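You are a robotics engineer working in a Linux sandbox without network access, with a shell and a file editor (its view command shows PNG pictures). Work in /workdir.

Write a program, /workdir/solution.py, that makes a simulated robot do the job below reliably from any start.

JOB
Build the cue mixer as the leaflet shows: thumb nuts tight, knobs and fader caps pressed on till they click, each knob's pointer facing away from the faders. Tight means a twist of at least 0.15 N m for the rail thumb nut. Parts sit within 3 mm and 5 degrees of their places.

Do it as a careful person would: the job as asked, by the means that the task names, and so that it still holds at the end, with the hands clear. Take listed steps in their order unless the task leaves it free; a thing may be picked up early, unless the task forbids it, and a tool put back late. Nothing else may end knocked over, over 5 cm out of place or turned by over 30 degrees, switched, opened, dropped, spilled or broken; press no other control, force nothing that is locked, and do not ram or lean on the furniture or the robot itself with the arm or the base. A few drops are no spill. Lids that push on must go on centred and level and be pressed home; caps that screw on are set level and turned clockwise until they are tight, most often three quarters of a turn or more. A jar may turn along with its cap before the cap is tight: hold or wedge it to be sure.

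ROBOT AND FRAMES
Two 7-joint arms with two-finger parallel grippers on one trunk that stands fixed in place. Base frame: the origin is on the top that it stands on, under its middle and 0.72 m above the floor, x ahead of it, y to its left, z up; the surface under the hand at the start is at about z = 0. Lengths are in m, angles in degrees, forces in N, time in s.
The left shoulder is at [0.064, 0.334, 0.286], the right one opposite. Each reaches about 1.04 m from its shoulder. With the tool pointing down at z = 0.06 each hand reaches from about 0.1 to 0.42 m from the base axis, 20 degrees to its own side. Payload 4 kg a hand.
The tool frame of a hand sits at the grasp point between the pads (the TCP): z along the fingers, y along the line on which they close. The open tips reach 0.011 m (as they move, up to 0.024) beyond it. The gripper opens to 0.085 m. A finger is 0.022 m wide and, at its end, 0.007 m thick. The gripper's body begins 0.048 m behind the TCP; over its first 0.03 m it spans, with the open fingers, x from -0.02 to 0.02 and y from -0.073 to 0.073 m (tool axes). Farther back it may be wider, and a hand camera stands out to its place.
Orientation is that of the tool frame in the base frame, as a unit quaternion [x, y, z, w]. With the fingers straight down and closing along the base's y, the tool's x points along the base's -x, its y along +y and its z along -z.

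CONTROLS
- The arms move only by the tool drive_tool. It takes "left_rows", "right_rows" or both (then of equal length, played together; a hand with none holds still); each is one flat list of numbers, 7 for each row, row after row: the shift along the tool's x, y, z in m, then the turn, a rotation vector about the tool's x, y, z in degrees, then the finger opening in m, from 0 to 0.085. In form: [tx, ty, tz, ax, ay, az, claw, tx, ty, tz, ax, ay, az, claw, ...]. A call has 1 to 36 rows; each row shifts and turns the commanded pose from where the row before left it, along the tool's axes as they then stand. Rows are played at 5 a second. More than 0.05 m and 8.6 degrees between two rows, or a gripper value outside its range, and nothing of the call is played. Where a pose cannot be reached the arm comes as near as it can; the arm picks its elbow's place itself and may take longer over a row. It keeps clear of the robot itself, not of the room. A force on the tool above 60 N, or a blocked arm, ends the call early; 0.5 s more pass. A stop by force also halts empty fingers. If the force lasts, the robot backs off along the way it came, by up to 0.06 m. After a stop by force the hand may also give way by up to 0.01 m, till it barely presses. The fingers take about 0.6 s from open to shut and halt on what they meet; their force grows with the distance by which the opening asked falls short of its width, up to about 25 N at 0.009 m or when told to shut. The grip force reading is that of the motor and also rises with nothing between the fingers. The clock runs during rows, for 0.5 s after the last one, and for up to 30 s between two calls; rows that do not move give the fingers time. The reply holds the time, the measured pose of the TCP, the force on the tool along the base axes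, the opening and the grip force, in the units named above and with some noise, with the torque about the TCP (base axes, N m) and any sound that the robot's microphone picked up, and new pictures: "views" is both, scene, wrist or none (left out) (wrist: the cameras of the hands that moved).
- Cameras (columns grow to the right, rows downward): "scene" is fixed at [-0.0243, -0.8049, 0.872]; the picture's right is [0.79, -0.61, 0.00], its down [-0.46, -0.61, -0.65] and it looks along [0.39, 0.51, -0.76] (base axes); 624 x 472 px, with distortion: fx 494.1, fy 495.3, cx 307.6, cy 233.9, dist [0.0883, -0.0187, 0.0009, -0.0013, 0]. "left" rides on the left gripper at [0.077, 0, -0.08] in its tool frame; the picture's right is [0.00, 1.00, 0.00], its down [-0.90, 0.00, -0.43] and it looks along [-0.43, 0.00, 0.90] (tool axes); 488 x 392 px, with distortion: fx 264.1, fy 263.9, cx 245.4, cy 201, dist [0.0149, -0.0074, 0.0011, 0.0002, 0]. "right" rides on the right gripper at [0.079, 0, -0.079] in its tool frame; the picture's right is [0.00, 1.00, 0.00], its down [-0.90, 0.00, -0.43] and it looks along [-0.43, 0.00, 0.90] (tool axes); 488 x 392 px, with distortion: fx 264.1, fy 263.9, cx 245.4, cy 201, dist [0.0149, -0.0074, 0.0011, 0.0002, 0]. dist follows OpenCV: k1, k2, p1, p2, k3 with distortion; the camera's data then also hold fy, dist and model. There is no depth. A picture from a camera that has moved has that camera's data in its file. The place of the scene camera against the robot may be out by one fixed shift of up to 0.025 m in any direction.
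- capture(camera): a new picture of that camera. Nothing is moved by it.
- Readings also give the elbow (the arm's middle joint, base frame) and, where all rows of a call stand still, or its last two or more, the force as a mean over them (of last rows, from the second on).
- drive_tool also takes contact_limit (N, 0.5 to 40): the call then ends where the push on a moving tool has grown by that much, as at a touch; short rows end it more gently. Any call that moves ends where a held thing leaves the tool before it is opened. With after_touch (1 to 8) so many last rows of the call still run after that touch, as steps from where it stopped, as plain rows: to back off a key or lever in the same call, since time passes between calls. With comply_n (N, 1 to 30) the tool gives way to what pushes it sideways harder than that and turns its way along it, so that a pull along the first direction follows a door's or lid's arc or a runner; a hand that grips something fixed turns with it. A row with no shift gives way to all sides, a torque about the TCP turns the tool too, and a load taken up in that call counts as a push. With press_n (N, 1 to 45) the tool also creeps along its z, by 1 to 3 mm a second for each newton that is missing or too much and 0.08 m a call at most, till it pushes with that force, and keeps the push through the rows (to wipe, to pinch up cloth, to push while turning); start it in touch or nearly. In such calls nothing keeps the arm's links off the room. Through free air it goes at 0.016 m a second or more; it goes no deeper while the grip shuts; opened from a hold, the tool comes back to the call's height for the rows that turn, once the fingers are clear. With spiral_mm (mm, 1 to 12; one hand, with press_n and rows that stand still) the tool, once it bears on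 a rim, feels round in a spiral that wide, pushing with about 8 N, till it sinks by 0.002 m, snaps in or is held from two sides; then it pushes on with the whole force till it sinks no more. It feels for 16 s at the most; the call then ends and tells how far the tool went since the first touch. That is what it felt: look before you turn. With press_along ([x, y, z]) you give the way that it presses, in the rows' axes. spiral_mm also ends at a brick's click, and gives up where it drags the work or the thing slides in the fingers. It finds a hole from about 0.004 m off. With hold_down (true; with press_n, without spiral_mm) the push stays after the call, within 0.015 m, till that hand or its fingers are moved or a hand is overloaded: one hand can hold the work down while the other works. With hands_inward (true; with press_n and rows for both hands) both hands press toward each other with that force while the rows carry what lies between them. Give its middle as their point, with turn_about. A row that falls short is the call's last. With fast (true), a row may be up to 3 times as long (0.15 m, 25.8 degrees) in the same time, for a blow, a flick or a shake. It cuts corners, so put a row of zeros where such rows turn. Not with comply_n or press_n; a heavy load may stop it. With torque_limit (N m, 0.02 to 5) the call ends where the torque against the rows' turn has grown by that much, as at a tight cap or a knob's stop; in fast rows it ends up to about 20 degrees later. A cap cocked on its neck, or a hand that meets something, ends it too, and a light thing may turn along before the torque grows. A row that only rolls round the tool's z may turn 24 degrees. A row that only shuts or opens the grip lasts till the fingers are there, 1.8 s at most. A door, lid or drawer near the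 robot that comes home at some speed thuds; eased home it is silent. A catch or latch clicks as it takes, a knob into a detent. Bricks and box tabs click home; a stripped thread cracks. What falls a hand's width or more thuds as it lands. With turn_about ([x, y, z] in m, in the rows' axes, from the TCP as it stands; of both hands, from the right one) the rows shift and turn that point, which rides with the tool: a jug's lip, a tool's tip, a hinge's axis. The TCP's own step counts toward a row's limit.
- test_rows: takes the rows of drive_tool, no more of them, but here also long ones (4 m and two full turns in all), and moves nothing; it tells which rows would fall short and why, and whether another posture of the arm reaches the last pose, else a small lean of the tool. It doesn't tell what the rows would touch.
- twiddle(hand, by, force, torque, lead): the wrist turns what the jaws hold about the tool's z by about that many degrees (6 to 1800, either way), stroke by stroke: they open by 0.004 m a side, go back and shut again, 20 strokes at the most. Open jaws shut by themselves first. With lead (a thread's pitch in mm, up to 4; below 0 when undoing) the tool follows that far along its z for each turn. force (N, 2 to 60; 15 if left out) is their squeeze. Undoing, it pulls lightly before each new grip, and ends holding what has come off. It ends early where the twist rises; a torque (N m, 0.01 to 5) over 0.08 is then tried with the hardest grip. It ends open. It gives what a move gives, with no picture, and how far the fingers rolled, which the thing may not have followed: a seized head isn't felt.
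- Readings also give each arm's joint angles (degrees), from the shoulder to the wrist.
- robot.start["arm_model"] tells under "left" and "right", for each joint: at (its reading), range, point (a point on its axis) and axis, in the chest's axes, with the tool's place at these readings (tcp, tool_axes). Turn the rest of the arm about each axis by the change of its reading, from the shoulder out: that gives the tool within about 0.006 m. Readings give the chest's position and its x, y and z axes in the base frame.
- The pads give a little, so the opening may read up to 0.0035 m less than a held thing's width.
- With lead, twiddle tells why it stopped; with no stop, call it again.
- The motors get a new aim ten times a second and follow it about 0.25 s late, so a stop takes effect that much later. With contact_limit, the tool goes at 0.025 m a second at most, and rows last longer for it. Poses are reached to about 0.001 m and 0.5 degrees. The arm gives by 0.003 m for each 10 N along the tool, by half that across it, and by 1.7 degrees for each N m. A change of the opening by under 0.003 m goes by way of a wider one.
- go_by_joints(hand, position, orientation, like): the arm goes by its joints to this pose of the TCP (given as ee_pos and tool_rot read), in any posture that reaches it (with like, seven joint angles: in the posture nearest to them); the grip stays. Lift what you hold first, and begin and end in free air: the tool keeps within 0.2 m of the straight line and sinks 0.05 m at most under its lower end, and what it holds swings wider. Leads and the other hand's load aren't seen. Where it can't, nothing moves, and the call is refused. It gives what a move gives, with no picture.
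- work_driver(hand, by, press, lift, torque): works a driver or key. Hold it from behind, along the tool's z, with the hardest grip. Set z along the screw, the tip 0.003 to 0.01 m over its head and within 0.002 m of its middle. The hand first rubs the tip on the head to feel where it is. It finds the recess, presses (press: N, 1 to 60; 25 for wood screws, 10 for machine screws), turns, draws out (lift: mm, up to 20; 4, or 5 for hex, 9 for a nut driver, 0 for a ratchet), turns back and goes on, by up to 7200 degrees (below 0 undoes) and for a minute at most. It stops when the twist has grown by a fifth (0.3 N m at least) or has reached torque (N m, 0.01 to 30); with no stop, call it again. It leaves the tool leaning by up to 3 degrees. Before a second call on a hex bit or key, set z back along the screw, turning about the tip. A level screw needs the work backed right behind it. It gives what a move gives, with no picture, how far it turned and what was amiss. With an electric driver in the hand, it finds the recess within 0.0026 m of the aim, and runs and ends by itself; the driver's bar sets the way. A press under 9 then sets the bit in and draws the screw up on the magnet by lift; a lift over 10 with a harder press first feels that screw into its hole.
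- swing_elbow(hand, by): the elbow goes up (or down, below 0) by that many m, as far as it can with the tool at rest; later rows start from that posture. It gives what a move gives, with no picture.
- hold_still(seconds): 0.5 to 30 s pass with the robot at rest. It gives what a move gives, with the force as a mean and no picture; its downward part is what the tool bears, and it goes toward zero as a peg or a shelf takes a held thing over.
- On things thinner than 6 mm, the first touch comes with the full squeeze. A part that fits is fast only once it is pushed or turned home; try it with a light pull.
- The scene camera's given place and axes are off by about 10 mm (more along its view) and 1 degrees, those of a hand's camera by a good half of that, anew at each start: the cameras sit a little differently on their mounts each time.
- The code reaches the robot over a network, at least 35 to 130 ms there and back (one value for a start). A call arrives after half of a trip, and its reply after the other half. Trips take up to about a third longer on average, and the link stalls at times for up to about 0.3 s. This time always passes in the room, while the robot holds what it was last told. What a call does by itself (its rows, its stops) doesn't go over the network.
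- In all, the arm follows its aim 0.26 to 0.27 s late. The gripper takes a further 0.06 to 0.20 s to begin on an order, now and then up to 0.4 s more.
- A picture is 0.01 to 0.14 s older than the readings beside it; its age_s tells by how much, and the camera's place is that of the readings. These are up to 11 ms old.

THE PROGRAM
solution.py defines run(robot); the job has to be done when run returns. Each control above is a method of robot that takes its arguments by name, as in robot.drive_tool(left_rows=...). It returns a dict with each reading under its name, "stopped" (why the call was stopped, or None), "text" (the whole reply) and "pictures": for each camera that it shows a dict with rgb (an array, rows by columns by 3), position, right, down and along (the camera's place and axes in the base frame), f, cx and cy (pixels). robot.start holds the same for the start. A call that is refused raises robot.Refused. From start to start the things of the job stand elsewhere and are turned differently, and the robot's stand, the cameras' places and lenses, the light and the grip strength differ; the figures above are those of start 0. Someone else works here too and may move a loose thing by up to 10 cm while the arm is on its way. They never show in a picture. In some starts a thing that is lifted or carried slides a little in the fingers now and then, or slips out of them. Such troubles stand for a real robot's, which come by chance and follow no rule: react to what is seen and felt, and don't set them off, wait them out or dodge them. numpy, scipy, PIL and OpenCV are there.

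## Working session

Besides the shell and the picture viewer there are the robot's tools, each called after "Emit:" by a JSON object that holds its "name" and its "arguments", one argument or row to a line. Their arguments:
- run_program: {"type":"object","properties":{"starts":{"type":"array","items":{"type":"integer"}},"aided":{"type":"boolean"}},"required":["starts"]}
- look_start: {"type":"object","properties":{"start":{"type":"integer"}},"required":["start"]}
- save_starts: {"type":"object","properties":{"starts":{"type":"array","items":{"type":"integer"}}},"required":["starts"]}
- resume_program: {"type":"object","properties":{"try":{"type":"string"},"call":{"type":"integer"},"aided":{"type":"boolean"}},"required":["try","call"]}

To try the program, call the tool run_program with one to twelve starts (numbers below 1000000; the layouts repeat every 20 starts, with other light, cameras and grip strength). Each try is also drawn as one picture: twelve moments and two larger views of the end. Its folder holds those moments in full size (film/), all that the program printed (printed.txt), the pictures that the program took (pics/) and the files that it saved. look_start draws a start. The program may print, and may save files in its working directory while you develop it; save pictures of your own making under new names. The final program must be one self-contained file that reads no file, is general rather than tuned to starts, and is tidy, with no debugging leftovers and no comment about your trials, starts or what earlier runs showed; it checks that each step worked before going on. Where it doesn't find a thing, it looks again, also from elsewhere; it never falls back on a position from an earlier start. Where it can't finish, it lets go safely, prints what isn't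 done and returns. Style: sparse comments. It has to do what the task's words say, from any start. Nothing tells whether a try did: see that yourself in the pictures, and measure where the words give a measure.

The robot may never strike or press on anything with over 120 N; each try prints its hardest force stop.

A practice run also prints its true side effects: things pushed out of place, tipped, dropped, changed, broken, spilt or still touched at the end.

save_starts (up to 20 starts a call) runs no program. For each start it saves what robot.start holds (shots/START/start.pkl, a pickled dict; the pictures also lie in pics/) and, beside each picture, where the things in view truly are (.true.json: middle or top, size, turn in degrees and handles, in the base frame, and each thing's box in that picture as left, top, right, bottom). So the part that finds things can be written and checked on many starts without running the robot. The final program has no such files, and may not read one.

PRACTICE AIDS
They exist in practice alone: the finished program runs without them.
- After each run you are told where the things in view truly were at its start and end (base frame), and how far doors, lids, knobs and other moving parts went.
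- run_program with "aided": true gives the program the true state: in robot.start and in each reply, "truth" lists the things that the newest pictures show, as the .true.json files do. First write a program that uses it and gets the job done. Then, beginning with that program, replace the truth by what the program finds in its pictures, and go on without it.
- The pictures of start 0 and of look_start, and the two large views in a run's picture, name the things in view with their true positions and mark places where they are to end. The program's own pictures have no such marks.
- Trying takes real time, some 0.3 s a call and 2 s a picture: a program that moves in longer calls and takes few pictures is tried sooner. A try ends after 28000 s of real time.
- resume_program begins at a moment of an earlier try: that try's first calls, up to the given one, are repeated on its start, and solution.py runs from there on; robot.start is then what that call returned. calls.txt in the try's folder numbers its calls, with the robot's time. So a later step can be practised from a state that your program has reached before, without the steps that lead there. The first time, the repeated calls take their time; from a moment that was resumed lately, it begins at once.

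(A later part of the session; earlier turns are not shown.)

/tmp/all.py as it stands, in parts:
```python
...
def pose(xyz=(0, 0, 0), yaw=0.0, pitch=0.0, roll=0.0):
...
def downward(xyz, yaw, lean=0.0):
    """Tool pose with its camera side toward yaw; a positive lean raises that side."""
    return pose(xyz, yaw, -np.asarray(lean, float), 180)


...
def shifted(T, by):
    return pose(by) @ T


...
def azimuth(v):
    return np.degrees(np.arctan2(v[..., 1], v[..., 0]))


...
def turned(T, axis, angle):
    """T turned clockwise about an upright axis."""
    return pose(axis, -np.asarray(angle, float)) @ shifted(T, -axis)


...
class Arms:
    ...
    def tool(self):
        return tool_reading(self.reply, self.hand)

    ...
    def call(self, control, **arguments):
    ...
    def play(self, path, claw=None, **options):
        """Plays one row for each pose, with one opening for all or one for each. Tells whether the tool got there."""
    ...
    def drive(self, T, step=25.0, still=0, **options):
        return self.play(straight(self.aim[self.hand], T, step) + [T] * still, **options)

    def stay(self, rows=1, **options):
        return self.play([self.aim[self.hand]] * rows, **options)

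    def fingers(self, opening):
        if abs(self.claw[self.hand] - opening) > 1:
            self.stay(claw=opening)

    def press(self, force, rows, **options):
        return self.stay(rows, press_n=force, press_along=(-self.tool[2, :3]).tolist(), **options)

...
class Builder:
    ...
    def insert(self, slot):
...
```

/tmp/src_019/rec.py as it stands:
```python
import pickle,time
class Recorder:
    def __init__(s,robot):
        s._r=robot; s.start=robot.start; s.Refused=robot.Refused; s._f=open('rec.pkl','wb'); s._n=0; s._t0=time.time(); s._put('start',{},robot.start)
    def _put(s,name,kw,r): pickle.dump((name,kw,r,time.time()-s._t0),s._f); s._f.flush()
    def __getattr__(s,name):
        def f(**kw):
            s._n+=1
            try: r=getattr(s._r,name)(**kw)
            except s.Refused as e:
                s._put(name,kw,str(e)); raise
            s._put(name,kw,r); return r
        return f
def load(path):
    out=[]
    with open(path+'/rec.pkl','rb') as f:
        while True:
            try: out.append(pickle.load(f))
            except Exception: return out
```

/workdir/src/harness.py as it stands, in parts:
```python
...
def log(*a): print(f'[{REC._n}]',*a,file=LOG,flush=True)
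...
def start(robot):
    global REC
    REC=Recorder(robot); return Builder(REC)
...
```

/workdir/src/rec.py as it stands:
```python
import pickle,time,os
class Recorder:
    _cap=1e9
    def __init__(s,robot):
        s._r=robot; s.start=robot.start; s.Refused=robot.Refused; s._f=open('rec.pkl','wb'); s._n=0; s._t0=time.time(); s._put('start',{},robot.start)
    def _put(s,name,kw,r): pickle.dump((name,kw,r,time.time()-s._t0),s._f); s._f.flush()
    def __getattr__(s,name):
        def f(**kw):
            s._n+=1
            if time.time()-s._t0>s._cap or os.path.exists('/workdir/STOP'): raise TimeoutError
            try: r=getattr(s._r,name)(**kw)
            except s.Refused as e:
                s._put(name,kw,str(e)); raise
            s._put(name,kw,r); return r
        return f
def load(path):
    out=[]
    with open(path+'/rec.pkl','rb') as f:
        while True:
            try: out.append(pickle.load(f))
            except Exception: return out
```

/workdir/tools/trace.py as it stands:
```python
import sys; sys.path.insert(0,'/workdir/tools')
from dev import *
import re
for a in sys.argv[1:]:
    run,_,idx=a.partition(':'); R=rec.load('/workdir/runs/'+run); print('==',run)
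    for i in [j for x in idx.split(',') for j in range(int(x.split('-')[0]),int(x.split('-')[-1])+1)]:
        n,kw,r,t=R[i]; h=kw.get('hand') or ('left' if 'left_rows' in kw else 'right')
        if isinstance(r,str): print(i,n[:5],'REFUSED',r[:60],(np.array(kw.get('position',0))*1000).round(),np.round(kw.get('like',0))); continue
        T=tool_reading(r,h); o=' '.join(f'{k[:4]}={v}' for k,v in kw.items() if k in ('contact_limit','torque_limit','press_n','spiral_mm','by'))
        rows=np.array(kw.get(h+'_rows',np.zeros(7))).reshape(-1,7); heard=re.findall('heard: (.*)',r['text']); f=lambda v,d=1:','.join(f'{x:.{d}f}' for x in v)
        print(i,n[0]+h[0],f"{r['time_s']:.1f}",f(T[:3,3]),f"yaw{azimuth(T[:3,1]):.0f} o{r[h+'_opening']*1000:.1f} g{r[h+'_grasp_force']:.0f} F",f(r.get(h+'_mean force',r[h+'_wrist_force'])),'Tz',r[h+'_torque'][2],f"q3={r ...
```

```bash
cd /workdir && python3 tools/trace.py 020_start51:232-252 020_start50:280-291 020_start47:313-323 | cut -c1-170; python3 - <<'EOF'
import sys; sys.path.insert(0,'/workdir/src')
import rec
for run in ('019_start41','019_start43'):
  k=0
  for n,kw,r,t in rec.load('runs/'+run):
    if n=='twiddle':
        k+=1; h=kw['hand']
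        print(kw['by'],r['stopped'],r[h+'_torque'],r[h+'_grasp_force'],r['time_s'],{a:b for a,b in r.items() if 'left' not in a and 'right' not in a and a not in('text','pictures','truth','stopped','time_s') and 'chest' not in a})
EOF
```

```text
== 020_start51
232 dl 647.0 419.1,361.5,78.7 yaw-167 o21.5 g25 F 1.0,-0.1,-0.1 Tz 0.14 q3=-30 torq=0.22  
233 dl 648.4 419.1,361.5,78.7 yaw-167 o21.5 g14 F -0.2,-0.2,-0.0 Tz 0.05 q3=-30   
234 dl 649.8 418.6,362.0,80.3 yaw119 o21.9 g15 F -3.3,0.6,1.9 Tz 0.09 q3=-71 torq=0.1  
235 dl 655.5 419.8,361.7,80.9 yaw72 o21.9 g14 F 3.3,1.4,1.9 Tz -0.03 q3=72   
236 dl 656.8 418.3,362.4,76.8 yaw33 o21.9 g15 F 2.3,-0.6,0.9 Tz -0.01 q3=46 torq=0.1 row 3: the torque grew by the amount asked 
237 dl 658.2 418.3,362.4,76.9 yaw33 o21.9 g26 F 2.3,-0.8,0.1 Tz 0.0 q3=46   
238 dl 667.2 419.0,363.4,78.9 yaw-17 o21.9 g25 F 2.9,-1.3,0.5 Tz 0.13 q3=31 torq=0.22  
239 dl 668.5 419.0,363.3,78.9 yaw-17 o21.9 g13 F 1.8,1.5,-0.3 Tz 0.0 q3=31   
240 dl 669.6 419.0,362.2,78.3 yaw-35 o21.9 g13 F 1.3,-1.4,-0.9 Tz -0.04 q3=18 torq=0.1 row 2: the torque grew by the amount asked 
241 dl 670.6 419.0,362.2,78.3 yaw-35 o21.9 g25 F -0.5,-0.5,0.5 Tz 0.0 q3=18   
242 dl 679.2 418.5,362.1,79.1 yaw-86 o21.9 g25 F -0.7,-2.9,0.4 Tz 0.09 q3=4 torq=0.22  
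243 dl 680.5 418.5,362.1,79.0 yaw-86 o21.9 g14 F 0.2,-0.9,0.1 Tz 0.02 q3=4   
244 dl 681.6 417.3,362.6,78.8 yaw-106 o21.9 g15 F -0.3,-0.4,0.7 Tz 0.03 q3=-8 torq=0.1 row 3: the torque grew by the amount asked 
245 dl 682.6 417.3,362.6,78.9 yaw-106 o21.9 g25 F -0.1,-0.1,0.2 Tz -0.03 q3=-8   
246 dl 692.0 418.5,362.4,79.5 yaw-156 o21.9 g25 F 0.6,0.4,0.6 Tz 0.12 q3=-22 torq=0.22  
247 dl 693.4 418.5,362.4,79.5 yaw-156 o21.9 g14 F 0.1,0.2,0.5 Tz -0.03 q3=-22   
248 dl 694.5 418.7,362.3,79.7 yaw-174 o21.9 g13 F -0.2,-1.1,0.5 Tz -0.04 q3=-29 torq=0.1 row 2: the torque grew by the amount asked 
249 dl 695.5 418.7,362.3,79.7 yaw-174 o21.9 g26 F 0.1,-0.3,0.2 Tz 0.0 q3=-29   
250 dl 704.5 419.2,362.5,79.4 yaw136 o21.9 g25 F 0.7,-0.5,0.0 Tz 0.14 q3=-42 torq=0.22  
251 dl 709.7 419.2,361.9,80.7 yaw71 o21.9 g15 F 2.1,-1.3,2.3 Tz -0.04 q3=73   
252 dl 710.8 417.7,362.8,77.5 yaw50 o21.9 g14 F 0.9,-0.1,0.5 Tz -0.01 q3=60 torq=0.1 row 2: the torque grew by the amount asked 
== 020_start50
280 dr 741.6 350.9,-82.1,79.0 yaw155 o21.3 g28 F -1.9,-1.9,-0.2 Tz -0.01 q3=72 torq=0.1  
281 dr 747.0 351.0,-82.5,79.9 yaw107 o21.3 g28 F -0.5,0.9,3.2 Tz 0.02 q3=-68   
282 dr 751.5 350.7,-82.5,78.5 yaw155 o21.3 g28 F -3.2,-1.4,2.8 Tz 0.0 q3=68 torq=0.1  
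283 dr 757.5 351.4,-82.2,79.1 yaw107 o21.3 g28 F -0.7,0.2,3.1 Tz 0.02 q3=-72   
284 dr 760.2 351.3,-82.0,77.6 yaw-41 o21.3 g24 F 0.2,2.5,0.3 Tz -0.11 q3=-3 torq=0.1 row 9: the torque grew by the amount asked 
285 dr 761.5 351.3,-82.0,77.6 yaw-41 o21.3 g41 F 0.7,2.8,-0.1 Tz 0.0 q3=-3   
286 dr 762.6 350.7,-82.4,77.6 yaw-44 o21.3 g40 F -0.1,0.8,0.6 Tz -0.13 q3=-2 torq=0.22 row 3: the torque grew by the amount asked 
287 dr 763.7 350.9,-82.2,77.6 yaw-45 o21.3 g41 F 0.1,0.8,-1.1 Tz -0.21 q3=-2 torq=0.22 row 3: the torque grew by the amount asked 
288 dr 764.5 350.9,-82.2,77.6 yaw-47 o21.3 g41 F 0.0,-0.3,0.3 Tz 0.31 q3=-2   
289 dr 765.3 351.0,-82.1,77.6 yaw-50 o21.3 g41 F -0.1,0.6,-0.1 Tz 0.29 q3=-1   
290 dr 766.1 351.1,-82.1,77.6 yaw-53 o21.3 g42 F 0.9,0.0,0.4 Tz 0.33 q3=0   
291 dr 766.9 351.1,-82.1,77.6 yaw-56 o22.2 g42 F -0.1,0.8,0.4 Tz 0.24 q3=1   
== 020_start47
313 dl 930.6 242.0,422.5,79.0 yaw-96 o21.9 g15 F -3.2,0.1,1.3 Tz 0.06 q3=2 torq=0.1  
314 dl 934.4 240.3,426.0,79.5 yaw-30 o21.9 g18 F -5.6,3.6,0.8 Tz -0.07 q3=13   
315 dl 936.1 240.8,425.3,78.7 yaw-49 o21.8 g18 F -0.5,0.2,-0.2 Tz -0.07 q3=10 torq=0.1 row 4: the torque grew by the amount asked 
316 dl 937.4 240.8,425.3,78.7 yaw-49 o21.8 g24 F -0.3,0.1,0.1 Tz -0.01 q3=10   
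317 dl 944.6 240.4,423.0,78.9 yaw-80 o21.8 g24 F 0.0,-0.3,0.0 Tz -0.08 q3=5 torq=0.22 row 17: the torque grew by the amount asked 
318 dl 948.0 239.2,424.7,78.6 yaw-30 o21.8 g24 F 2.1,-0.6,0.3 Tz 0.06 q3=13   
319 dl 950.6 239.3,424.4,78.9 yaw-38 o21.8 g24 F -0.2,0.6,0.6 Tz -0.06 q3=12 torq=0.22 row 5: the torque grew by the amount asked 
320 dl 951.5 239.5,424.5,78.9 yaw-40 o22.0 g24 F -0.5,-0.4,0.5 Tz 0.19 q3=12   
321 dl 953.1 239.5,424.3,78.9 yaw-44 o22.0 g23 F 0.9,0.0,-0.6 Tz 0.1 q3=11   
322 dl 953.9 239.6,424.3,79.0 yaw-47 o22.0 g24 F 0.2,0.0,-0.7 Tz 0.15 q3=11   
323 dl 954.7 239.7,423.9,79.0 yaw-50 o22.0 g24 F 0.2,0.1,0.4 Tz 0.09 q3=10   
1080 None [-0.02, 0.03, -0.03] 0.1 751.1 {'fingers rolled': 950.0, 'strokes': 6}
1080 None [-0.03, -0.01, 0.0] 0.0 821.5 {'fingers rolled': 900.0, 'strokes': 6}
1080 the twist at the wrist rose to the torque asked for [0.0, -0.01, 0.0] 0.0 868.7 {'fingers rolled': 311.0, 'strokes': 5}
120 the twist at the wrist rose to the torque asked for [0.01, -0.01, -0.01] 0.1 1272.2 {'fingers rolled': 21.0, 'strokes': 2}
120 None [0.01, 0.02, 0.0] 0.0 1413.3 {'fingers rolled': 120.0, 'strokes': 3}
1080 None [0.0, 0.0, -0.01] 0.0 600.5 {'fingers rolled': 960.0, 'strokes': 6}
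1080 None [-0.02, 0.0, 0.02] 0.1 671.3 {'fingers rolled': 900.0, 'strokes': 6}
1080 the twist at the wrist rose to the torque asked for [0.01, 0.0, 0.01] 0.0 711.3 {'fingers rolled': 332.0, 'strokes': 4}
120 the twist at the wrist rose to the torque asked for [0.01, 0.02, 0.01] 0.0 935.9 {'fingers rolled': 17.0, 'strokes': 2}
120 None [-0.01, 0.02, -0.01] 0.1 1071.9 {'fingers rolled': 120.0, 'strokes': 2}
120 None [0.01, -0.02, 0.0] 0.0 1332.4 {'fingers rolled': 120.0, 'strokes': 3}
```

```bash
cd /workdir && python3 tools/trace.py 020_start51:213-216,222-232  020_start49:224-228 | cut -c1-170; python3 - <<'EOF'
import sys; sys.path.insert(0,'/workdir/src')
import rec,numpy as np,glob
R=rec.load('runs/020_start51'); print(R[212][2]['text'][:1500]); print([x for x in R[212][2]['truth'] if 'nut' in x['name']][:1])
for run in sorted(glob.glob('runs/01[79]*')+glob.glob('runs/020*')):
    R=rec.load(run); print(run[-2:],[np.median([r[h+'_grasp_force'] for n,kw,r,t in R if not isinstance(r,str) and kw.get(h+'_rows',[1])[-1]==0 and r[h+'_opening']>.01] or [0]).round().item() for h in ('left','right')],end=' ')
EOF
```

```text
== 020_start51
213 dl 562.9 418.2,361.6,91.6 yaw-91 o22.0 g25 F -0.6,0.3,0.1 Tz 0.0 q3=-0 cont=3.5  
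214 dl 564.8 418.4,362.3,85.7 yaw-91 o22.0 g25 F 1.7,-0.1,1.3 Tz -0.01 q3=-0 cont=3.5 row 6: the force on the tool changed by as much as was asked 
215 dl 566.2 418.4,362.3,85.7 yaw-91 o22.0 g14 F -0.0,0.0,-0.0 Tz 0.0 q3=-0   
216 dl 568.7 418.4,361.9,85.7 yaw119 o22.0 g14 F -1.5,0.1,2.7 Tz 0.01 q3=-65 torq=0.1  
222 dl 598.5 418.8,362.0,81.4 yaw119 o21.9 g13 F -1.4,-3.1,0.9 Tz -0.02 q3=-66 torq=0.1  
223 dl 604.7 420.3,361.7,81.9 yaw72 o21.9 g13 F -0.1,-1.0,1.3 Tz 0.03 q3=77   
224 dl 609.1 418.7,361.9,80.4 yaw119 o21.7 g13 F 0.3,0.9,2.2 Tz 0.01 q3=-72 torq=0.1  
225 dl 614.4 419.6,361.7,79.9 yaw71 o21.7 g12 F 0.2,-3.6,2.1 Tz 0.04 q3=71   
226 dl 618.9 419.0,362.1,80.1 yaw119 o21.7 g12 F -2.4,-4.0,1.0 Tz 0.04 q3=-69 torq=0.1  
227 dl 625.1 419.5,361.8,80.2 yaw72 o21.7 g13 F -1.4,0.1,2.1 Tz -0.01 q3=66   
228 dl 629.7 418.8,362.0,78.7 yaw119 o21.7 g12 F 1.5,-1.9,2.1 Tz -0.03 q3=-70 torq=0.1  
229 dl 635.4 419.0,361.8,78.6 yaw71 o21.7 g12 F 0.7,-0.8,3.1 Tz -0.01 q3=64   
230 dl 639.0 417.8,362.7,77.5 yaw-118 o21.9 g14 F -0.4,0.0,0.1 Tz -0.07 q3=-17 torq=0.1 row 11: the torque grew by the amount asked 
231 dl 640.0 417.8,362.7,77.5 yaw-117 o21.9 g25 F -0.2,0.1,0.4 Tz 0.03 q3=-17   
232 dl 647.0 419.1,361.5,78.7 yaw-167 o21.5 g25 F 1.0,-0.1,-0.1 Tz 0.14 q3=-30 torq=0.22  
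== 020_start49
224 dr 668.6 513.7,-378.9,83.3 yaw150 o21.5 g14 F 4.5,1.6,0.1 Tz -0.04 q3=13 torq=0.1  
225 dr 670.6 509.9,-372.7,83.4 yaw94 o21.5 g14 F 2.6,1.4,-0.1 Tz 0.0 q3=18 torq=0.1  
226 dr 678.6 514.9,-364.4,84.9 yaw13 o29.8 g0 F 0.3,-0.9,-0.2 Tz 0.0 q3=-14   
227 dr 679.6 515.9,-363.9,85.1 yaw13 o21.9 g15 F 1.9,0.0,0.1 Tz 0.05 q3=-14   
228 drive REFUSED row 1 steps farther than a row can; nothing moved 0 0
time_s: 562.0
left_ee_pos: [0.4182, 0.3616, 0.0916]
left_tool_rot: [1.0, -0.007, 0.0, 0.002]
left_wrist_force: [0.6, -0.1, -0.7]
left_mean force: [0.06, -0.2, -0.54]
left_torque: [0.02, 0.03, 0.02]
left_opening: 0.022
left_grasp_force: 25.9
left_joint angles: [-5.8, 26.2, -0.5, 120.3, 0.0, 33.5, 6.2]
left_elbow: [0.2453, 0.3537, 0.6637]
right_ee_pos: [0.0242, -0.6682, 0.3601]
right_tool_rot: [-0.669, 0.743, 0.002, 0.001]
right_wrist_force: [-0.6, 0.1, 0.3]
right_mean force: [-0.02, 0.19, -0.23]
right_torque: [0.0, 0.01, 0.01]
right_opening: 0.0248
right_grasp_force: 0.1
right_joint angles: [-88.1, 3.7, 8.7, 92.9, -0.4, 83.6, 0.9]
right_elbow: [0.0522, -0.3555, 0.7065]
left joints allow a turn about the tool's z of: [240.0, -250.0]
chest position: [-0.0001, 0.0001, 0.2858]
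chest axes: [[1.0, 0.0, 0.0], [0.0, 1.0, 0.0], [0.0, 0.0, 1.0]]
[{'name': 'rail thumb nut', 'centre': [0.355, -0.236, 0.008], 'size': [0.022, 0.022, 0.015], 'yaw': -102.0, 'tilt': 0, 'foot_top_z': [0.0, 0.015]}]
41 [0.0, 0.0] 42 [0.0, 0.0] 43 [0.0, 0.0] 44 [0.0, 0.0] 41 [37.0, 37.0] 42 [44.0, 44.0] 43 [30.0, 30.0] 44 [21.0, 21.0] 45 [27.0, 0.0] 46 [29.0, 29.0] 47 [24.0, 23.0] 48 [30.0, 30.0] 49 [30.0, 30.0] 50 [40.0, 42.0] 51 [25.0, 26.0] 52 [42.0, 42.0] 
```

```bash
cd /workdir && cat > solution.py <<'EOF'
import sys; sys.path.insert(0,'/workdir/src')
import harness
from harness import *
def run(robot):
    b=start(robot); A=b.arms; A.hand='left'; A.claw['left']=16.7; axis=np.array([418.8,362.0,57])
    A.aim['left']=downward((418.8,362,79.0),azimuth(A.tool[:3,0]))
    def nut():
        L=[x for x in A.reply.get('truth',[]) if 'nut' in x['name'] and norm(np.array(x['centre'])*1000-axis)<10]; return L[0]['yaw'] if L else None
    def steps(n,d,tag):
        out=[]
        for i in range(n):
            A.play([turned(A.aim['left'],axis,d)],views='wrist'); out.append(f"{azimuth(A.tool[:3,1]):.0f}/{nut():.0f}/{A.reply['left_torque'][2]*100:.0f}/{A.opening:.1f}")
        log(tag,*out)
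    A.play(list(turned(A.aim['left'],axis,np.arange(8,161,8)))); A.fingers(0); steps(26,3,'fwd')
    steps(8,-2,'back'); steps(12,3,'fwd')
    A.fingers(30); A.drive(shifted(A.aim['left'],-3.5*UP),2); A.fingers(0); steps(14,3,'deep')
    for f,t in ((60,.2),(60,.35)):
        r=A.call('twiddle',hand='left',by=60,force=f,torque=t); s=r['stopped'],r.get('fingers rolled'),r.get('strokes'); A.aim['left']=A.tool; A.claw['left']=A.opening; A.stay(views='wrist'); log('twiddle',s,nut())
    print(open('log.txt').read())
EOF
```

```text
(no output)
```

Emit:
{"name": "resume_program", "arguments": {
  "try": "020_start51",
  "call": 229,
  "aided": true
}}

```text
start 51: the program ran to its end; ended at 719 s after 69 calls; force stops 0; side effects: none; picture: runs/021_start51/film.png
truly, at the start (base frame, m): mixer frame middle [0.304, 0.296, 0.03], turned -112.0 degrees; vocal strip middle [0.446, 0.586, 0.031], turned -76.0 degrees; guitar strip middle [0.462, 0.695, 0.031], turned -101.0 degrees; drum strip middle [0.487, 0.509, 0.029], turned 90.0 degrees; master strip middle [0.314, 0.835, 0.022], turned 63.0 degrees; clamp rail middle [0.434, -0.005, 0.021], turned -90.0 degrees; clamp rail middle [0.474, -0.005, 0.021], turned -90.0 degrees; rail thumb nut middle [0.355, -0.236, 0.008], turned -102.0 degrees; rail thumb nut middle [0.202, 0.053, 0.008], turned -48.0 degrees; rail thumb nut middle [0.262, -0.162, 0.008], turned 131.0 degrees; rail thumb nut middle [0.375, -0.104, 0.017], turned 159.0 degrees; vocal knob middle [0.585, 0.278, 0.009], turned 86.0 degrees; guitar knob middle [0.461, -0.222, 0.009], turned 178.0 degrees; drum knob middle [0.444, -0.17, 0.009], turned 8.0 degrees; vocal knob middle [0.57, 0.225, 0.009], turned 57.0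 degrees; guitar knob middle [0.555, 0.329, 0.009], turned -1.0 degrees
truly, at the end (base frame, m): mixer frame middle [0.304, 0.296, 0.03], turned -112.0 degrees; vocal strip middle [0.329, 0.357, 0.034], turned -112.0 degrees; guitar strip middle [0.312, 0.316, 0.034], turned -112.0 degrees; drum strip middle [0.296, 0.276, 0.034], turned -112.0 degrees; master strip middle [0.28, 0.234, 0.034], turned -112.0 degrees; clamp rail middle [0.381, 0.266, 0.046], turned -112.0 degrees; clamp rail middle [0.228, 0.326, 0.046], turned -112.0 degrees; rail thumb nut middle [0.355, -0.236, 0.008], turned -102.0 degrees; rail thumb nut middle [0.202, 0.053, 0.008], turned -48.0 degrees; rail thumb nut middle [0.262, -0.162, 0.008], turned 131.0 degrees; rail thumb nut middle [0.419, 0.362, 0.057], turned -161.0 degrees; vocal knob middle [0.585, 0.278, 0.009], turned 86.0 degrees; guitar knob middle [0.461, -0.222, 0.009], turned 178.0 degrees; drum knob middle [0.444, -0.17, 0.009], turned 8.0 degrees; vocal knob middle [0.57, 0.225, 0.009], turned 57.0 degrees; guitar knob middle [0.555, 0.329, 0.009], turned -1.0 degrees
[28] fwd -91/-145/11/21.4 -94/-147/17/21.4 -97/-150/17/21.4 -100/-151/17/22.2 -103/-152/6/22.2 -106/-152/11/22.2 -110/-152/5/22.2 -112/-152/9/22.2 -116/-152/5/21.4 -118/-152/11/21.4 -121/-152/11/21.4 -124/-152/11/22.0 -127/-152/19/22.0 -130/-153/8/22.0 -133/-153/13/22.0 -136/-153/8/22.0 -139/-153/6/21.7 -142/-153/11/21.7 -145/-153/14/21.7 -148/-153/12/22.0 -151/-154/14/22.0 -154/-154/10/22.0 -157/-154/6/22.0 -160/-154/0/21.5 -163/-154/9/21.5 -167/-154/2/21.5
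[36] back -165/-154/-9/21.5 -163/-153/-6/21.5 -161/-153/-15/21.5 -159/-152/-15/21.5 -157/-150/-19/21.5 -155/-148/-13/21.5 -153/-146/-10/21.5 -151/-144/-7/21.5
[48] fwd -153/-144/4/21.5 -156/-144/6/21.5 -159/-145/8/21.5 -163/-147/14/21.5 -165/-149/16/22.3 -168/-149/13/22.3 -171/-149/12/22.3 -175/-150/7/22.3 -177/-150/9/22.3 180/-150/8/21.7 177/-150/9/21.7 174/-150/16/21.7
[65] deep 171/-151/13/21.5 168/-151/10/22.2 165/-152/10/22.2 161/-152/5/22.2 159/-152/12/21.7 156/-152/9/21.7 152/-152/5/21.7 150/-152/8/21.7 147/-152/14/21.7 144/-152/7/22.0 141/-153/7/22.0 138/-156/11/22.0 135/-159/10/22.0 131/-161/7/22.0
[67] twiddle (None, 60.0, 1) -161.0
[69] twiddle (None, 60.0, 1) -161.0
```

```bash
cd /workdir && cat > solution.py <<'EOF'
import sys; sys.path.insert(0,'/workdir/src')
import harness,re
from harness import *
def run(robot):
    b=start(robot); A=b.arms; h=A.hand=min(HANDS,key=lambda h:A.aim[h][2,3]); A.claw[h]=16.7
    axis=np.array([418.8,362.0,57]) if h=='left' else np.array([350.9,-82.2,57])
    A.aim[h]=downward((*axis[:2],78.5),azimuth(A.tool[:3,0]))
    def nut():
        L=[x for x in A.reply.get('truth',[]) if 'nut' in x['name'] and norm(np.array(x['centre'])*1000-axis)<10]; return L[0]['yaw'] if L else None
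    def go(by,step,**k):
        A.play(list(turned(A.aim[h],axis,np.sign(by)*np.arange(step,abs(by)+.01,step))),views='wrist',fast=step>8,**k)
        log(by,step,k.get('torque_limit',''),'g%.0f'%A.reply[h+'_grasp_force'],f"tool {azimuth(A.tool[:3,1]):.0f} nut {nut()} Tz {A.reply[h+'_torque'][2]}",(A.reply['stopped'] or '')[11:18],*re.findall('heard: (.*)',A.reply['text']))
    def back(by,claw=0):
        A.fingers(30); A.play(list(turned(A.aim[h],axis,-np.arange(20,by+1,20))),fast=True); A.fingers(claw)
    go(120,8); back(40)
    for i in range(12):
        go(16,2,torque_limit=.06)
        if A.reply['stopped']: break
    for t in (.1,.13,.16,.19,.22):
        A.fingers(30); A.fingers(0); go(36,1,torque_limit=t)
    back(100)
    for claw in (14.5,0):
        for st in (2,8,20):
            A.fingers(0); go(-40,20); A.fingers(claw); go(80,st); go(40,st); back(80)
    for i in range(3): go(120,20); back(120)
    print(open('log.txt').read())
EOF
```

```text
(no output)
```

Emit:
{"name": "resume_program", "arguments": {
  "try": "020_start51",
  "call": 229,
  "aided": true
}}

```text
start 51: the program ran to its end; ended at 801 s after 78 calls; force stops 0; side effects: cm nut3 is still touched; picture: runs/022_start51/film.png
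truly, at the start (base frame, m): mixer frame middle [0.304, 0.296, 0.03], turned -112.0 degrees; vocal strip middle [0.446, 0.586, 0.031], turned -76.0 degrees; guitar strip middle [0.462, 0.695, 0.031], turned -101.0 degrees; drum strip middle [0.487, 0.509, 0.029], turned 90.0 degrees; master strip middle [0.314, 0.835, 0.022], turned 63.0 degrees; clamp rail middle [0.434, -0.005, 0.021], turned -90.0 degrees; clamp rail middle [0.474, -0.005, 0.021], turned -90.0 degrees; rail thumb nut middle [0.355, -0.236, 0.008], turned -102.0 degrees; rail thumb nut middle [0.202, 0.053, 0.008], turned -48.0 degrees; rail thumb nut middle [0.262, -0.162, 0.008], turned 131.0 degrees; rail thumb nut middle [0.375, -0.104, 0.017], turned 159.0 degrees; vocal knob middle [0.585, 0.278, 0.009], turned 86.0 degrees; guitar knob middle [0.461, -0.222, 0.009], turned 178.0 degrees; drum knob middle [0.444, -0.17, 0.009], turned 8.0 degrees; vocal knob middle [0.57, 0.225, 0.009], turned 57.0 degrees; guitar knob middle [0.555, 0.329, 0.009], turned -1.0 degrees
truly, at the end (base frame, m): mixer frame middle [0.304, 0.296, 0.03], turned -112.0 degrees; vocal strip middle [0.329, 0.357, 0.034], turned -112.0 degrees; guitar strip middle [0.312, 0.316, 0.034], turned -112.0 degrees; drum strip middle [0.296, 0.276, 0.034], turned -112.0 degrees; master strip middle [0.28, 0.234, 0.034], turned -112.0 degrees; clamp rail middle [0.38, 0.266, 0.046], turned -112.0 degrees; clamp rail middle [0.228, 0.326, 0.046], turned -112.0 degrees; rail thumb nut middle [0.355, -0.236, 0.008], turned -102.0 degrees; rail thumb nut middle [0.202, 0.053, 0.008], turned -48.0 degrees; rail thumb nut middle [0.262, -0.162, 0.008], turned 131.0 degrees; rail thumb nut middle [0.419, 0.362, 0.057],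 turned -156.0 degrees; vocal knob middle [0.585, 0.278, 0.009], turned 86.0 degrees; guitar knob middle [0.461, -0.222, 0.009], turned 178.0 degrees; drum knob middle [0.444, -0.17, 0.009], turned 8.0 degrees; vocal knob middle [0.57, 0.225, 0.009], turned 57.0 degrees; guitar knob middle [0.555, 0.329, 0.009], turned -1.0 degrees
[1] 120 8  g12 tool -49 nut -102.0 Tz 0.03 
[5] 16 2 0.06 g26 tool -25 nut -119.0 Tz 0.0 
[6] 16 2 0.06 g25 tool -40 nut -134.0 Tz 0.02 
[7] 16 2 0.06 g26 tool -49 nut -143.0 Tz -0.07 row 5 (
[10] 36 1 0.1 g26 tool -50 nut -144.0 Tz 0.0 row 3 (
[13] 36 1 0.13 g26 tool -85 nut -151.0 Tz 0.11 
[16] 36 1 0.16 g26 tool -96 nut -152.0 Tz 0.03 row 12 
[19] 36 1 0.19 g26 tool -132 nut -154.0 Tz 0.09 
[22] 36 1 0.22 g26 tool -168 nut -156.0 Tz 0.1 
[26] -40 20  g26 tool -29 nut -150.0 Tz -0.05 
[29] 80 2  g26 tool -108 nut -153.0 Tz 0.09 
[30] 40 2  g26 tool -148 nut -154.0 Tz 0.12 
[34] -40 20  g25 tool -29 nut -137.0 Tz -0.03 
[36] 80 8  g25 tool -108 nut -153.0 Tz 0.12 
[37] 40 8  g26 tool -148 nut -153.0 Tz 0.08 
[41] -40 20  g26 tool -28 nut -135.0 Tz -0.04 
[43] 80 20  g26 tool -108 nut -154.0 Tz 0.1 
[44] 40 20  g26 tool -148 nut -154.0 Tz 0.12 
[48] -40 20  g25 tool -28 nut -135.0 Tz -0.03 
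[50] 80 2  g26 tool -108 nut -152.0 Tz 0.06 
[51] 40 2  g26 tool -148 nut -153.0 Tz 0.14 
[55] -40 20  g26 tool -29 nut -135.0 Tz -0.09 
[56] 80 8  g25 tool -108 nut -153.0 Tz 0.12 
[57] 40 8  g26 tool -148 nut -153.0 Tz 0.1 
[61] -40 20  g26 tool -29 nut -151.0 Tz -0.12 
[62] 80 20  g26 tool -108 nut -153.0 Tz 0.05 
[63] 40 20  g26 tool -148 nut -154.0 Tz 0.06 
[67] 120 20  g26 tool 172 nut -155.0 Tz 0.12 
[71] 120 20  g26 tool 172 nut -155.0 Tz 0.14 
[75] 120 20  g25 tool 172 nut -156.0 Tz 0.09
```

```bash
cd /workdir; python3 tools/trace.py 020_start46:569-577 | cut -c1-170; python3 - <<'EOF'
import sys; sys.path.insert(0,'/workdir/src')
import rec,numpy as np,glob,pickle
R=rec.load('runs/020_start46')
for i in (575,576): print([l for l in R[i][2]['text'].split('\n') if not l.startswith(('right','chest'))][-4:])
for run in ('015_start21','016_start2','014_start15'):
    try: R=rec.load('runs/'+run); print(run,max(max(r['left_grasp_force'],r['right_grasp_force']) for n,kw,r,t in R if not isinstance(r,str)))
    except Exception as e: print(e)
R=rec.load('runs/020_start51'); print(sorted({(round(kw['left_rows'][-1]*1000,1),round(r['left_opening']*1000),round(r['left_grasp_force'])) for n,kw,r,t in R if 'left_rows' in kw and not isinstance(r,str)}))
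EOF
cat > solution.py <<'EOF'
import sys; sys.path.insert(0,'/workdir/src')
import harness,re
from harness import *
def run(robot):
    b=start(robot); A=b.arms; h=A.hand=min(HANDS,key=lambda h:A.aim[h][2,3]); A.claw[h]=16.7
    axis=np.array([418.8,362.0,57]); home=downward((*axis[:2],78.5),azimuth(A.tool[:3,0])); A.aim[h]=home
    def nut():
        L=[x for x in A.reply.get('truth',[]) if 'nut' in x['name'] and norm(np.array(x['centre'])*1000-axis)<10]; return L[0]['yaw'] if L else None
    def go(by,step,tag='',**k):
        A.play(list(turned(A.aim[h],axis,np.sign(by)*np.arange(step,abs(by)+.01,step))),views='wrist',**k)
        log(tag,by,step,k.get('torque_limit',''),'g%.0f o%.1f z%.1f'%(A.reply[h+'_grasp_force'],A.opening,A.tool[2,3]),f"tool {azimuth(A.tool[:3,1]):.0f} nut {nut()} Tz {A.reply[h+'_torque'][2]} Fz {A.reply[h+'_wrist_force'][2]}",(A.reply['stopped'] or '')[11:18],*re.findall('heard: (.*)',A.reply['text']))
    go(120,8); home=turned(home,axis,120)
    def at(T,claw=0):
        A.fingers(32); A.drive(T,4); A.fingers(claw)
    def loosen():
        at(turned(home,axis,60)); 
        for i in range(6):
            A.play(list(turned(A.aim[h],axis,[-8,-16])),views='wrist')
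            if -142<nut()<0: break
    at(home); go(72,4,'plain')
    for tag,T in (('deep',shifted(home,-3.2*UP)),('shallow',shifted(home,7*UP)),('aside9',home@pose((9,0,0))),('aside11',home@pose((11.5,0,0))),('lean',shifted(home@pose(22*UP)@pose(pitch=20)@pose(-22*UP),1.5*UP)),('roll',shifted(home@pose(20*UP)@pose(roll=8)@pose(-20*UP),1*UP))):
        loosen(); at(T); go(72,4,tag)
    for op,f in ((12,25),(12,45)):
        loosen(); at(shifted(home,13*UP),op); A.drive(shifted(home,8*UP),1,contact_limit=4); A.press(f,5)
        go(40,4,'top%d'%f,press_n=f); go(24,2,'top%d'%f,press_n=f,torque_limit=.1); A.drive(shifted(A.aim[h],6*UP),3)
    print(open('log.txt').read())
EOF
```

```text
== 020_start46
569 dl 1641.9 451.8,306.2,71.3 yaw173 o18.3 g17 F -1.5,-0.1,0.8 Tz 0.02 q3=-0  snap  
570 dl 1643.2 451.8,306.3,71.3 yaw173 o18.3 g29 F -2.6,0.4,0.7 Tz -0.02 q3=-0   
571 dl 1644.7 451.9,306.7,71.2 yaw-176 o18.3 g28 F -0.7,-0.2,-0.1 Tz -0.05 q3=2 cont=3.5 row 2: the force on the tool changed by as much as was asked 
572 dl 1645.5 451.9,306.7,71.2 yaw-176 o18.3 g29 F -1.1,0.5,0.1 Tz -0.05 q3=2   PIC
573 dl 1646.4 452.0,306.2,71.2 yaw-168 o18.4 g29 F 0.6,0.8,-0.2 Tz -0.15 q3=4 cont=3.5  
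574 dl 1647.3 451.9,306.2,71.2 yaw-168 o18.4 g28 F 2.7,0.1,1.7 Tz -0.16 q3=4 cont=3.5  
575 dl 1649.1 451.9,306.2,71.1 yaw-168 o18.4 g29 F -1.1,-0.3,16.1 Tz -0.07 q3=4 pres=18  
576 dl 1650.9 452.1,306.2,65.1 yaw-168 o18.4 g29 F -3.5,-0.2,23.6 Tz 0.02 q3=4 pres=28  
577 dl 1652.0 451.6,306.2,65.2 yaw-168 o18.4 g29 F 0.2,-0.1,1.1 Tz -0.01 q3=4 cont=5.5 pop row 2: the force on the tool changed by as much as was asked 
['left_grasp_force: 28.8', 'left_joint angles: [6.3, 31.6, 4.2, 115.3, -4.1, 33.2, 78.8]', 'left_elbow: [0.278, 0.3116, 0.6448]', "left joints allow a turn about the tool's z of: [160.0, -320.0]"]
['left_grasp_force: 28.9', 'left_joint angles: [6.2, 32.4, 4.1, 115.6, -4.2, 32.1, 78.8]', 'left_elbow: [0.2864, 0.3081, 0.641]', "left joints allow a turn about the tool's z of: [160.0, -320.0]"]
015_start21 0.2
[Errno 2] No such file or directory: 'runs/016_start2/rec.pkl'
[Errno 2] No such file or directory: 'runs/014_start15/rec.pkl'
[(0.0, 12, 25), (0.0, 12, 26), (0.0, 14, 25), (0.0, 14, 26), (0.0, 16, 25), (0.0, 16, 26), (0.0, 21, 25), (0.0, 22, 24), (0.0, 22, 25), (0.0, 22, 26), (4.0, 3, 0), (16.7, 21, 13), (16.7, 21, 14), (16.7, 22, 12), (16.7, 22, 13), (16.7, 22, 14), (16.7, 22, 15), (20.0, 20, 0), (22.0, 22, 0), (24.0, 24, 0), (26.0, 26, 0), (27.6, 28, 0), (27.8, 28, 0), (28.0, 28, 0), (29.7, 30, 0), (33.7, 33, 0), (33.7, 34, 0), (35.9, 36, 0)]
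```

Emit:
{"name": "resume_program", "arguments": {
  "try": "020_start51",
  "call": 229,
  "aided": true
}}

```text
start 51: the program ran to its end; ended at 764 s after 85 calls; force stops 0; side effects: none; picture: runs/023_start51/film.png
truly, at the start (base frame, m): mixer frame middle [0.304, 0.296, 0.03], turned -112.0 degrees; vocal strip middle [0.446, 0.586, 0.031], turned -76.0 degrees; guitar strip middle [0.462, 0.695, 0.031], turned -101.0 degrees; drum strip middle [0.487, 0.509, 0.029], turned 90.0 degrees; master strip middle [0.314, 0.835, 0.022], turned 63.0 degrees; clamp rail middle [0.434, -0.005, 0.021], turned -90.0 degrees; clamp rail middle [0.474, -0.005, 0.021], turned -90.0 degrees; rail thumb nut middle [0.355, -0.236, 0.008], turned -102.0 degrees; rail thumb nut middle [0.202, 0.053, 0.008], turned -48.0 degrees; rail thumb nut middle [0.262, -0.162, 0.008], turned 131.0 degrees; rail thumb nut middle [0.375, -0.104, 0.017], turned 159.0 degrees; vocal knob middle [0.585, 0.278, 0.009], turned 86.0 degrees; guitar knob middle [0.461, -0.222, 0.009], turned 178.0 degrees; drum knob middle [0.444, -0.17, 0.009], turned 8.0 degrees; vocal knob middle [0.57, 0.225, 0.009], turned 57.0 degrees; guitar knob middle [0.555, 0.329, 0.009], turned -1.0 degrees
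truly, at the end (base frame, m): mixer frame middle [0.304, 0.296, 0.03], turned -112.0 degrees; vocal strip middle [0.329, 0.358, 0.034], turned -111.0 degrees; guitar strip middle [0.312, 0.316, 0.034], turned -111.0 degrees; drum strip middle [0.296, 0.276, 0.034], turned -111.0 degrees; master strip middle [0.28, 0.234, 0.034], turned -111.0 degrees; clamp rail middle [0.381, 0.266, 0.046], turned -111.0 degrees; clamp rail middle [0.227, 0.326, 0.046], turned -112.0 degrees; rail thumb nut middle [0.355, -0.236, 0.008], turned -102.0 degrees; rail thumb nut middle [0.202, 0.053, 0.008], turned -48.0 degrees; rail thumb nut middle [0.262, -0.162, 0.008], turned 131.0 degrees; rail thumb nut middle [0.418, 0.363, 0.057], turned -153.0 degrees; vocal knob middle [0.585, 0.278, 0.009], turned 86.0 degrees; guitar knob middle [0.461, -0.222, 0.009], turned 178.0 degrees; drum knob middle [0.444, -0.17, 0.009], turned 8.0 degrees; vocal knob middle [0.57, 0.225, 0.009], turned 57.0 degrees; guitar knob middle [0.555, 0.329, 0.009], turned -1.0 degrees
[1]  120 8  g12 o21.4 z78.0 tool -49 nut -102.0 Tz 0.03 Fz 0.3 
[5] plain 72 4  g25 o21.5 z77.9 tool -120 nut -152.0 Tz 0.1 Fz 1.4 
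[14] deep 72 4  g26 o21.5 z74.3 tool -121 nut -153.0 Tz -0.01 Fz -0.7 
[24] shallow 72 4  g26 o21.3 z84.5 tool -120 nut -152.0 Tz 0.04 Fz 0.4 
[33] aside9 72 4  g26 o21.7 z77.7 tool -120 nut -153.0 Tz 0.17 Fz 0.2 
[43] aside11 72 4  g21 o0.0 z79.8 tool -79 nut -143.0 Tz 0.01 Fz 0.8 row 10 
[51] lean 72 4  g26 o21.4 z79.2 tool -121 nut -152.0 Tz 0.07 Fz -0.4 
[60] roll 72 4  g26 o22.6 z80.2 tool -121 nut -150.0 Tz 0.12 Fz 2.1 
[71] top25 40 4  g0 o11.5 z89.2 tool -89 nut -148.0 Tz -0.06 Fz 25.0 
[72] top25 24 2 0.1 g0 o11.5 z89.3 tool -91 nut -149.0 Tz 0.01 Fz 1.3 row 3 (
[83] top45 40 4  g0 o12.2 z89.0 tool -75 nut -153.0 Tz 0.02 Fz 1.3 row 9 (
[84] top45 24 2 0.1 g0 o12.2 z89.0 tool -77 nut -153.0 Tz 0.01 Fz 1.4 row 3 (
```

```bash
cd /workdir && python3 - <<'EOF'
import sys; sys.path.insert(0,'/workdir/src')
import rec,numpy as np,glob,pickle,re
R=rec.load('runs/023_start51')
for i in (64,65,71,76,77,83,84): print(i,R[i][2]['stopped'],[x['yaw'] for x in R[i][2].get('truth',[]) if 'nut' in x['name'] and x['centre'][2]>.05])
R=rec.load('runs/020_start46'); print(R[577][2]['stopped'])
for run in sorted(glob.glob('runs/020*')):
    R=rec.load(run); print(run[-2:],*[f"{i}:{x}" for i,(n,kw,r,t) in enumerate(R) if not isinstance(r,str) for x in re.findall('heard: (.*)',r['text'])])
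EOF
python3 tools/trace.py 023_start51:80-84 020_start46:526-533,567-568,577-579,594-605 | cut -c1-150
```

```text
64 None [-150.0]
65 None [-137.0]
71 None [-148.0]
76 None [-149.0]
77 None [-133.0]
83 stopped in row 9 (left hand): the held thing left the tool; the commanded pose is now the measured one [-153.0]
84 stopped in row 3 (left hand): the torque grew by the amount asked; the commanded pose is now the measured one [-153.0]
stopped in row 2 (left hand): the force on the tool changed by as much as was asked; the commanded pose now lies on the row's line, as far along as the tool got
45
46 395:snap 425:snap 450:snap 473:snap 533:snap 535:pop 552:snap 569:snap 577:pop 594:snap 603:pop 630:snap 664:snap 686:snap 709:snap
47 573:snap 600:snap 627:snap 653:snap 675:snap 697:snap 723:snap 756:snap 776:snap 829:snap
48
49 460:snap 488:snap 516:snap 536:snap 556:snap 579:snap 604:snap 635:snap 657:snap 677:snap
50 401:snap 428:snap 448:snap 467:snap 486:snap 541:snap 566:snap 586:snap 606:snap 637:snap
51
52 436:snap 465:snap 494:snap 513:snap 532:snap 554:snap 590:snap 615:snap 637:snap 667:snap
== 023_start51
80 dl 756.1 418.5,362.0,90.8 yaw-49 o12.3 g0 F -0.2,-0.1,0.3 Tz 0.0 q3=0   
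81 dl 757.8 418.5,361.7,89.5 yaw-49 o12.3 g0 F 0.1,-1.0,1.3 Tz -0.03 q3=0 cont=4 row 5: the force on the tool changed by as much as was asked 
82 dl 759.4 419.0,361.2,89.3 yaw-49 o13.2 g3 F -6.7,-1.5,33.0 Tz 0.01 q3=0 pres=45  
83 dl 761.6 418.2,361.2,89.0 yaw-75 o12.2 g0 F -0.1,0.0,1.3 Tz 0.02 q3=-7 pres=45 row 9: the held thing left the tool PIC
84 dl 762.7 418.0,360.8,89.0 yaw-77 o12.2 g0 F -0.3,-0.2,1.4 Tz 0.01 q3=-8 pres=45 torq=0.1 row 3: the torque grew by the amount asked PIC
== 020_start46
526 gl 1554.7 451.5,306.6,107.0 yaw-96 o17.8 g17 F -0.2,0.2,0.4 Tz 0.01 q3=2   
527 dl 1556.0 451.4,306.2,107.1 yaw-96 o17.8 g28 F -0.1,-0.1,0.1 Tz 0.04 q3=1   
528 dl 1557.5 451.1,306.5,86.8 yaw-96 o17.8 g29 F -0.1,0.2,-0.2 Tz 0.01 q3=1 cont=3.5  
529 dl 1559.5 451.4,306.4,79.1 yaw-96 o17.8 g29 F 0.4,2.9,0.6 Tz 0.0 q3=1 cont=3.5  
530 dl 1560.3 451.3,306.4,78.8 yaw-96 o17.8 g29 F 0.6,2.3,0.3 Tz 0.01 q3=1   PIC
531 dl 1561.4 451.2,306.2,78.4 yaw-110 o17.8 g29 F -0.9,2.4,0.5 Tz 0.0 q3=-2 cont=3.5  
532 dl 1563.7 451.1,306.4,72.5 yaw-110 o17.8 g29 F -0.6,0.3,-0.9 Tz -0.02 q3=-3 cont=3.5 row 8: the force on the tool changed by as much as was asked 
533 dl 1565.5 451.7,306.5,71.6 yaw-110 o17.8 g30 F -3.7,0.6,15.7 Tz 0.0 q3=-3 pres=18 snap  
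567 gl 1638.6 451.5,306.1,107.3 yaw173 o26.3 g0 F -1.1,0.9,-0.2 Tz 0.0 q3=-0   
568 dl 1640.6 452.7,305.5,71.1 yaw173 o30.2 g0 F 0.3,0.6,-0.3 Tz -0.01 q3=-1 cont=5  
577 dl 1652.0 451.6,306.2,65.2 yaw-168 o18.4 g29 F 0.2,-0.1,1.1 Tz -0.01 q3=4 cont=5.5 pop row 2: the force on the tool changed by as much as was aske
578 dl 1653.2 451.0,306.4,65.9 yaw-168 o26.9 g0 F 0.2,0.0,0.1 Tz -0.02 q3=4   
579 dl 1654.6 451.3,304.7,108.2 yaw-168 o26.9 g0 F 0.2,0.1,0.3 Tz -0.02 q3=4   
594 dl 1685.7 451.7,305.5,72.2 yaw179 o17.8 g17 F 1.6,-0.3,-0.1 Tz 0.02 q3=-2  snap  
595 dl 1687.1 451.6,305.4,72.2 yaw179 o17.8 g29 F 2.5,-0.9,-0.1 Tz -0.07 q3=-1   
596 dl 1687.9 451.8,305.9,72.2 yaw-175 o17.8 g28 F 2.6,-1.9,0.7 Tz -0.15 q3=0 cont=3.5  
597 dl 1688.7 451.7,305.9,72.2 yaw-175 o17.8 g29 F 1.7,-1.6,0.0 Tz -0.18 q3=0 cont=3.5  
598 dl 1689.6 451.7,305.9,72.2 yaw-175 o17.8 g29 F 2.1,-1.7,-0.3 Tz -0.15 q3=0   PIC
599 dl 1690.8 451.9,305.8,72.1 yaw-172 o18.2 g28 F 1.9,0.2,-0.3 Tz 0.11 q3=1 cont=3.5 row 1: the force on the tool changed by as much as was asked 
600 dl 1691.9 451.9,305.7,72.1 yaw-172 o18.2 g29 F 2.3,-1.0,1.3 Tz -0.15 q3=1 cont=3.5  
601 dl 1693.7 451.9,305.8,72.0 yaw-172 o18.2 g29 F -1.4,-0.8,16.7 Tz -0.06 q3=1 pres=18  
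602 dl 1695.5 452.0,305.9,65.1 yaw-171 o18.2 g29 F -3.6,-0.7,23.3 Tz -0.02 q3=1 pres=28  
603 dl 1696.6 451.5,306.0,65.2 yaw-171 o18.2 g29 F 2.7,-0.3,-0.1 Tz 0.03 q3=1 cont=5.5 pop row 2: the force on the tool changed by as much as was aske
604 dl 1697.8 450.7,306.6,64.7 yaw-171 o27.4 g0 F 0.6,-0.7,1.9 Tz 0.04 q3=1   
605 dl 1699.2 450.2,304.9,106.9 yaw-171 o26.5 g0 F -0.5,-0.3,0.1 Tz -0.01 q3=1   
```

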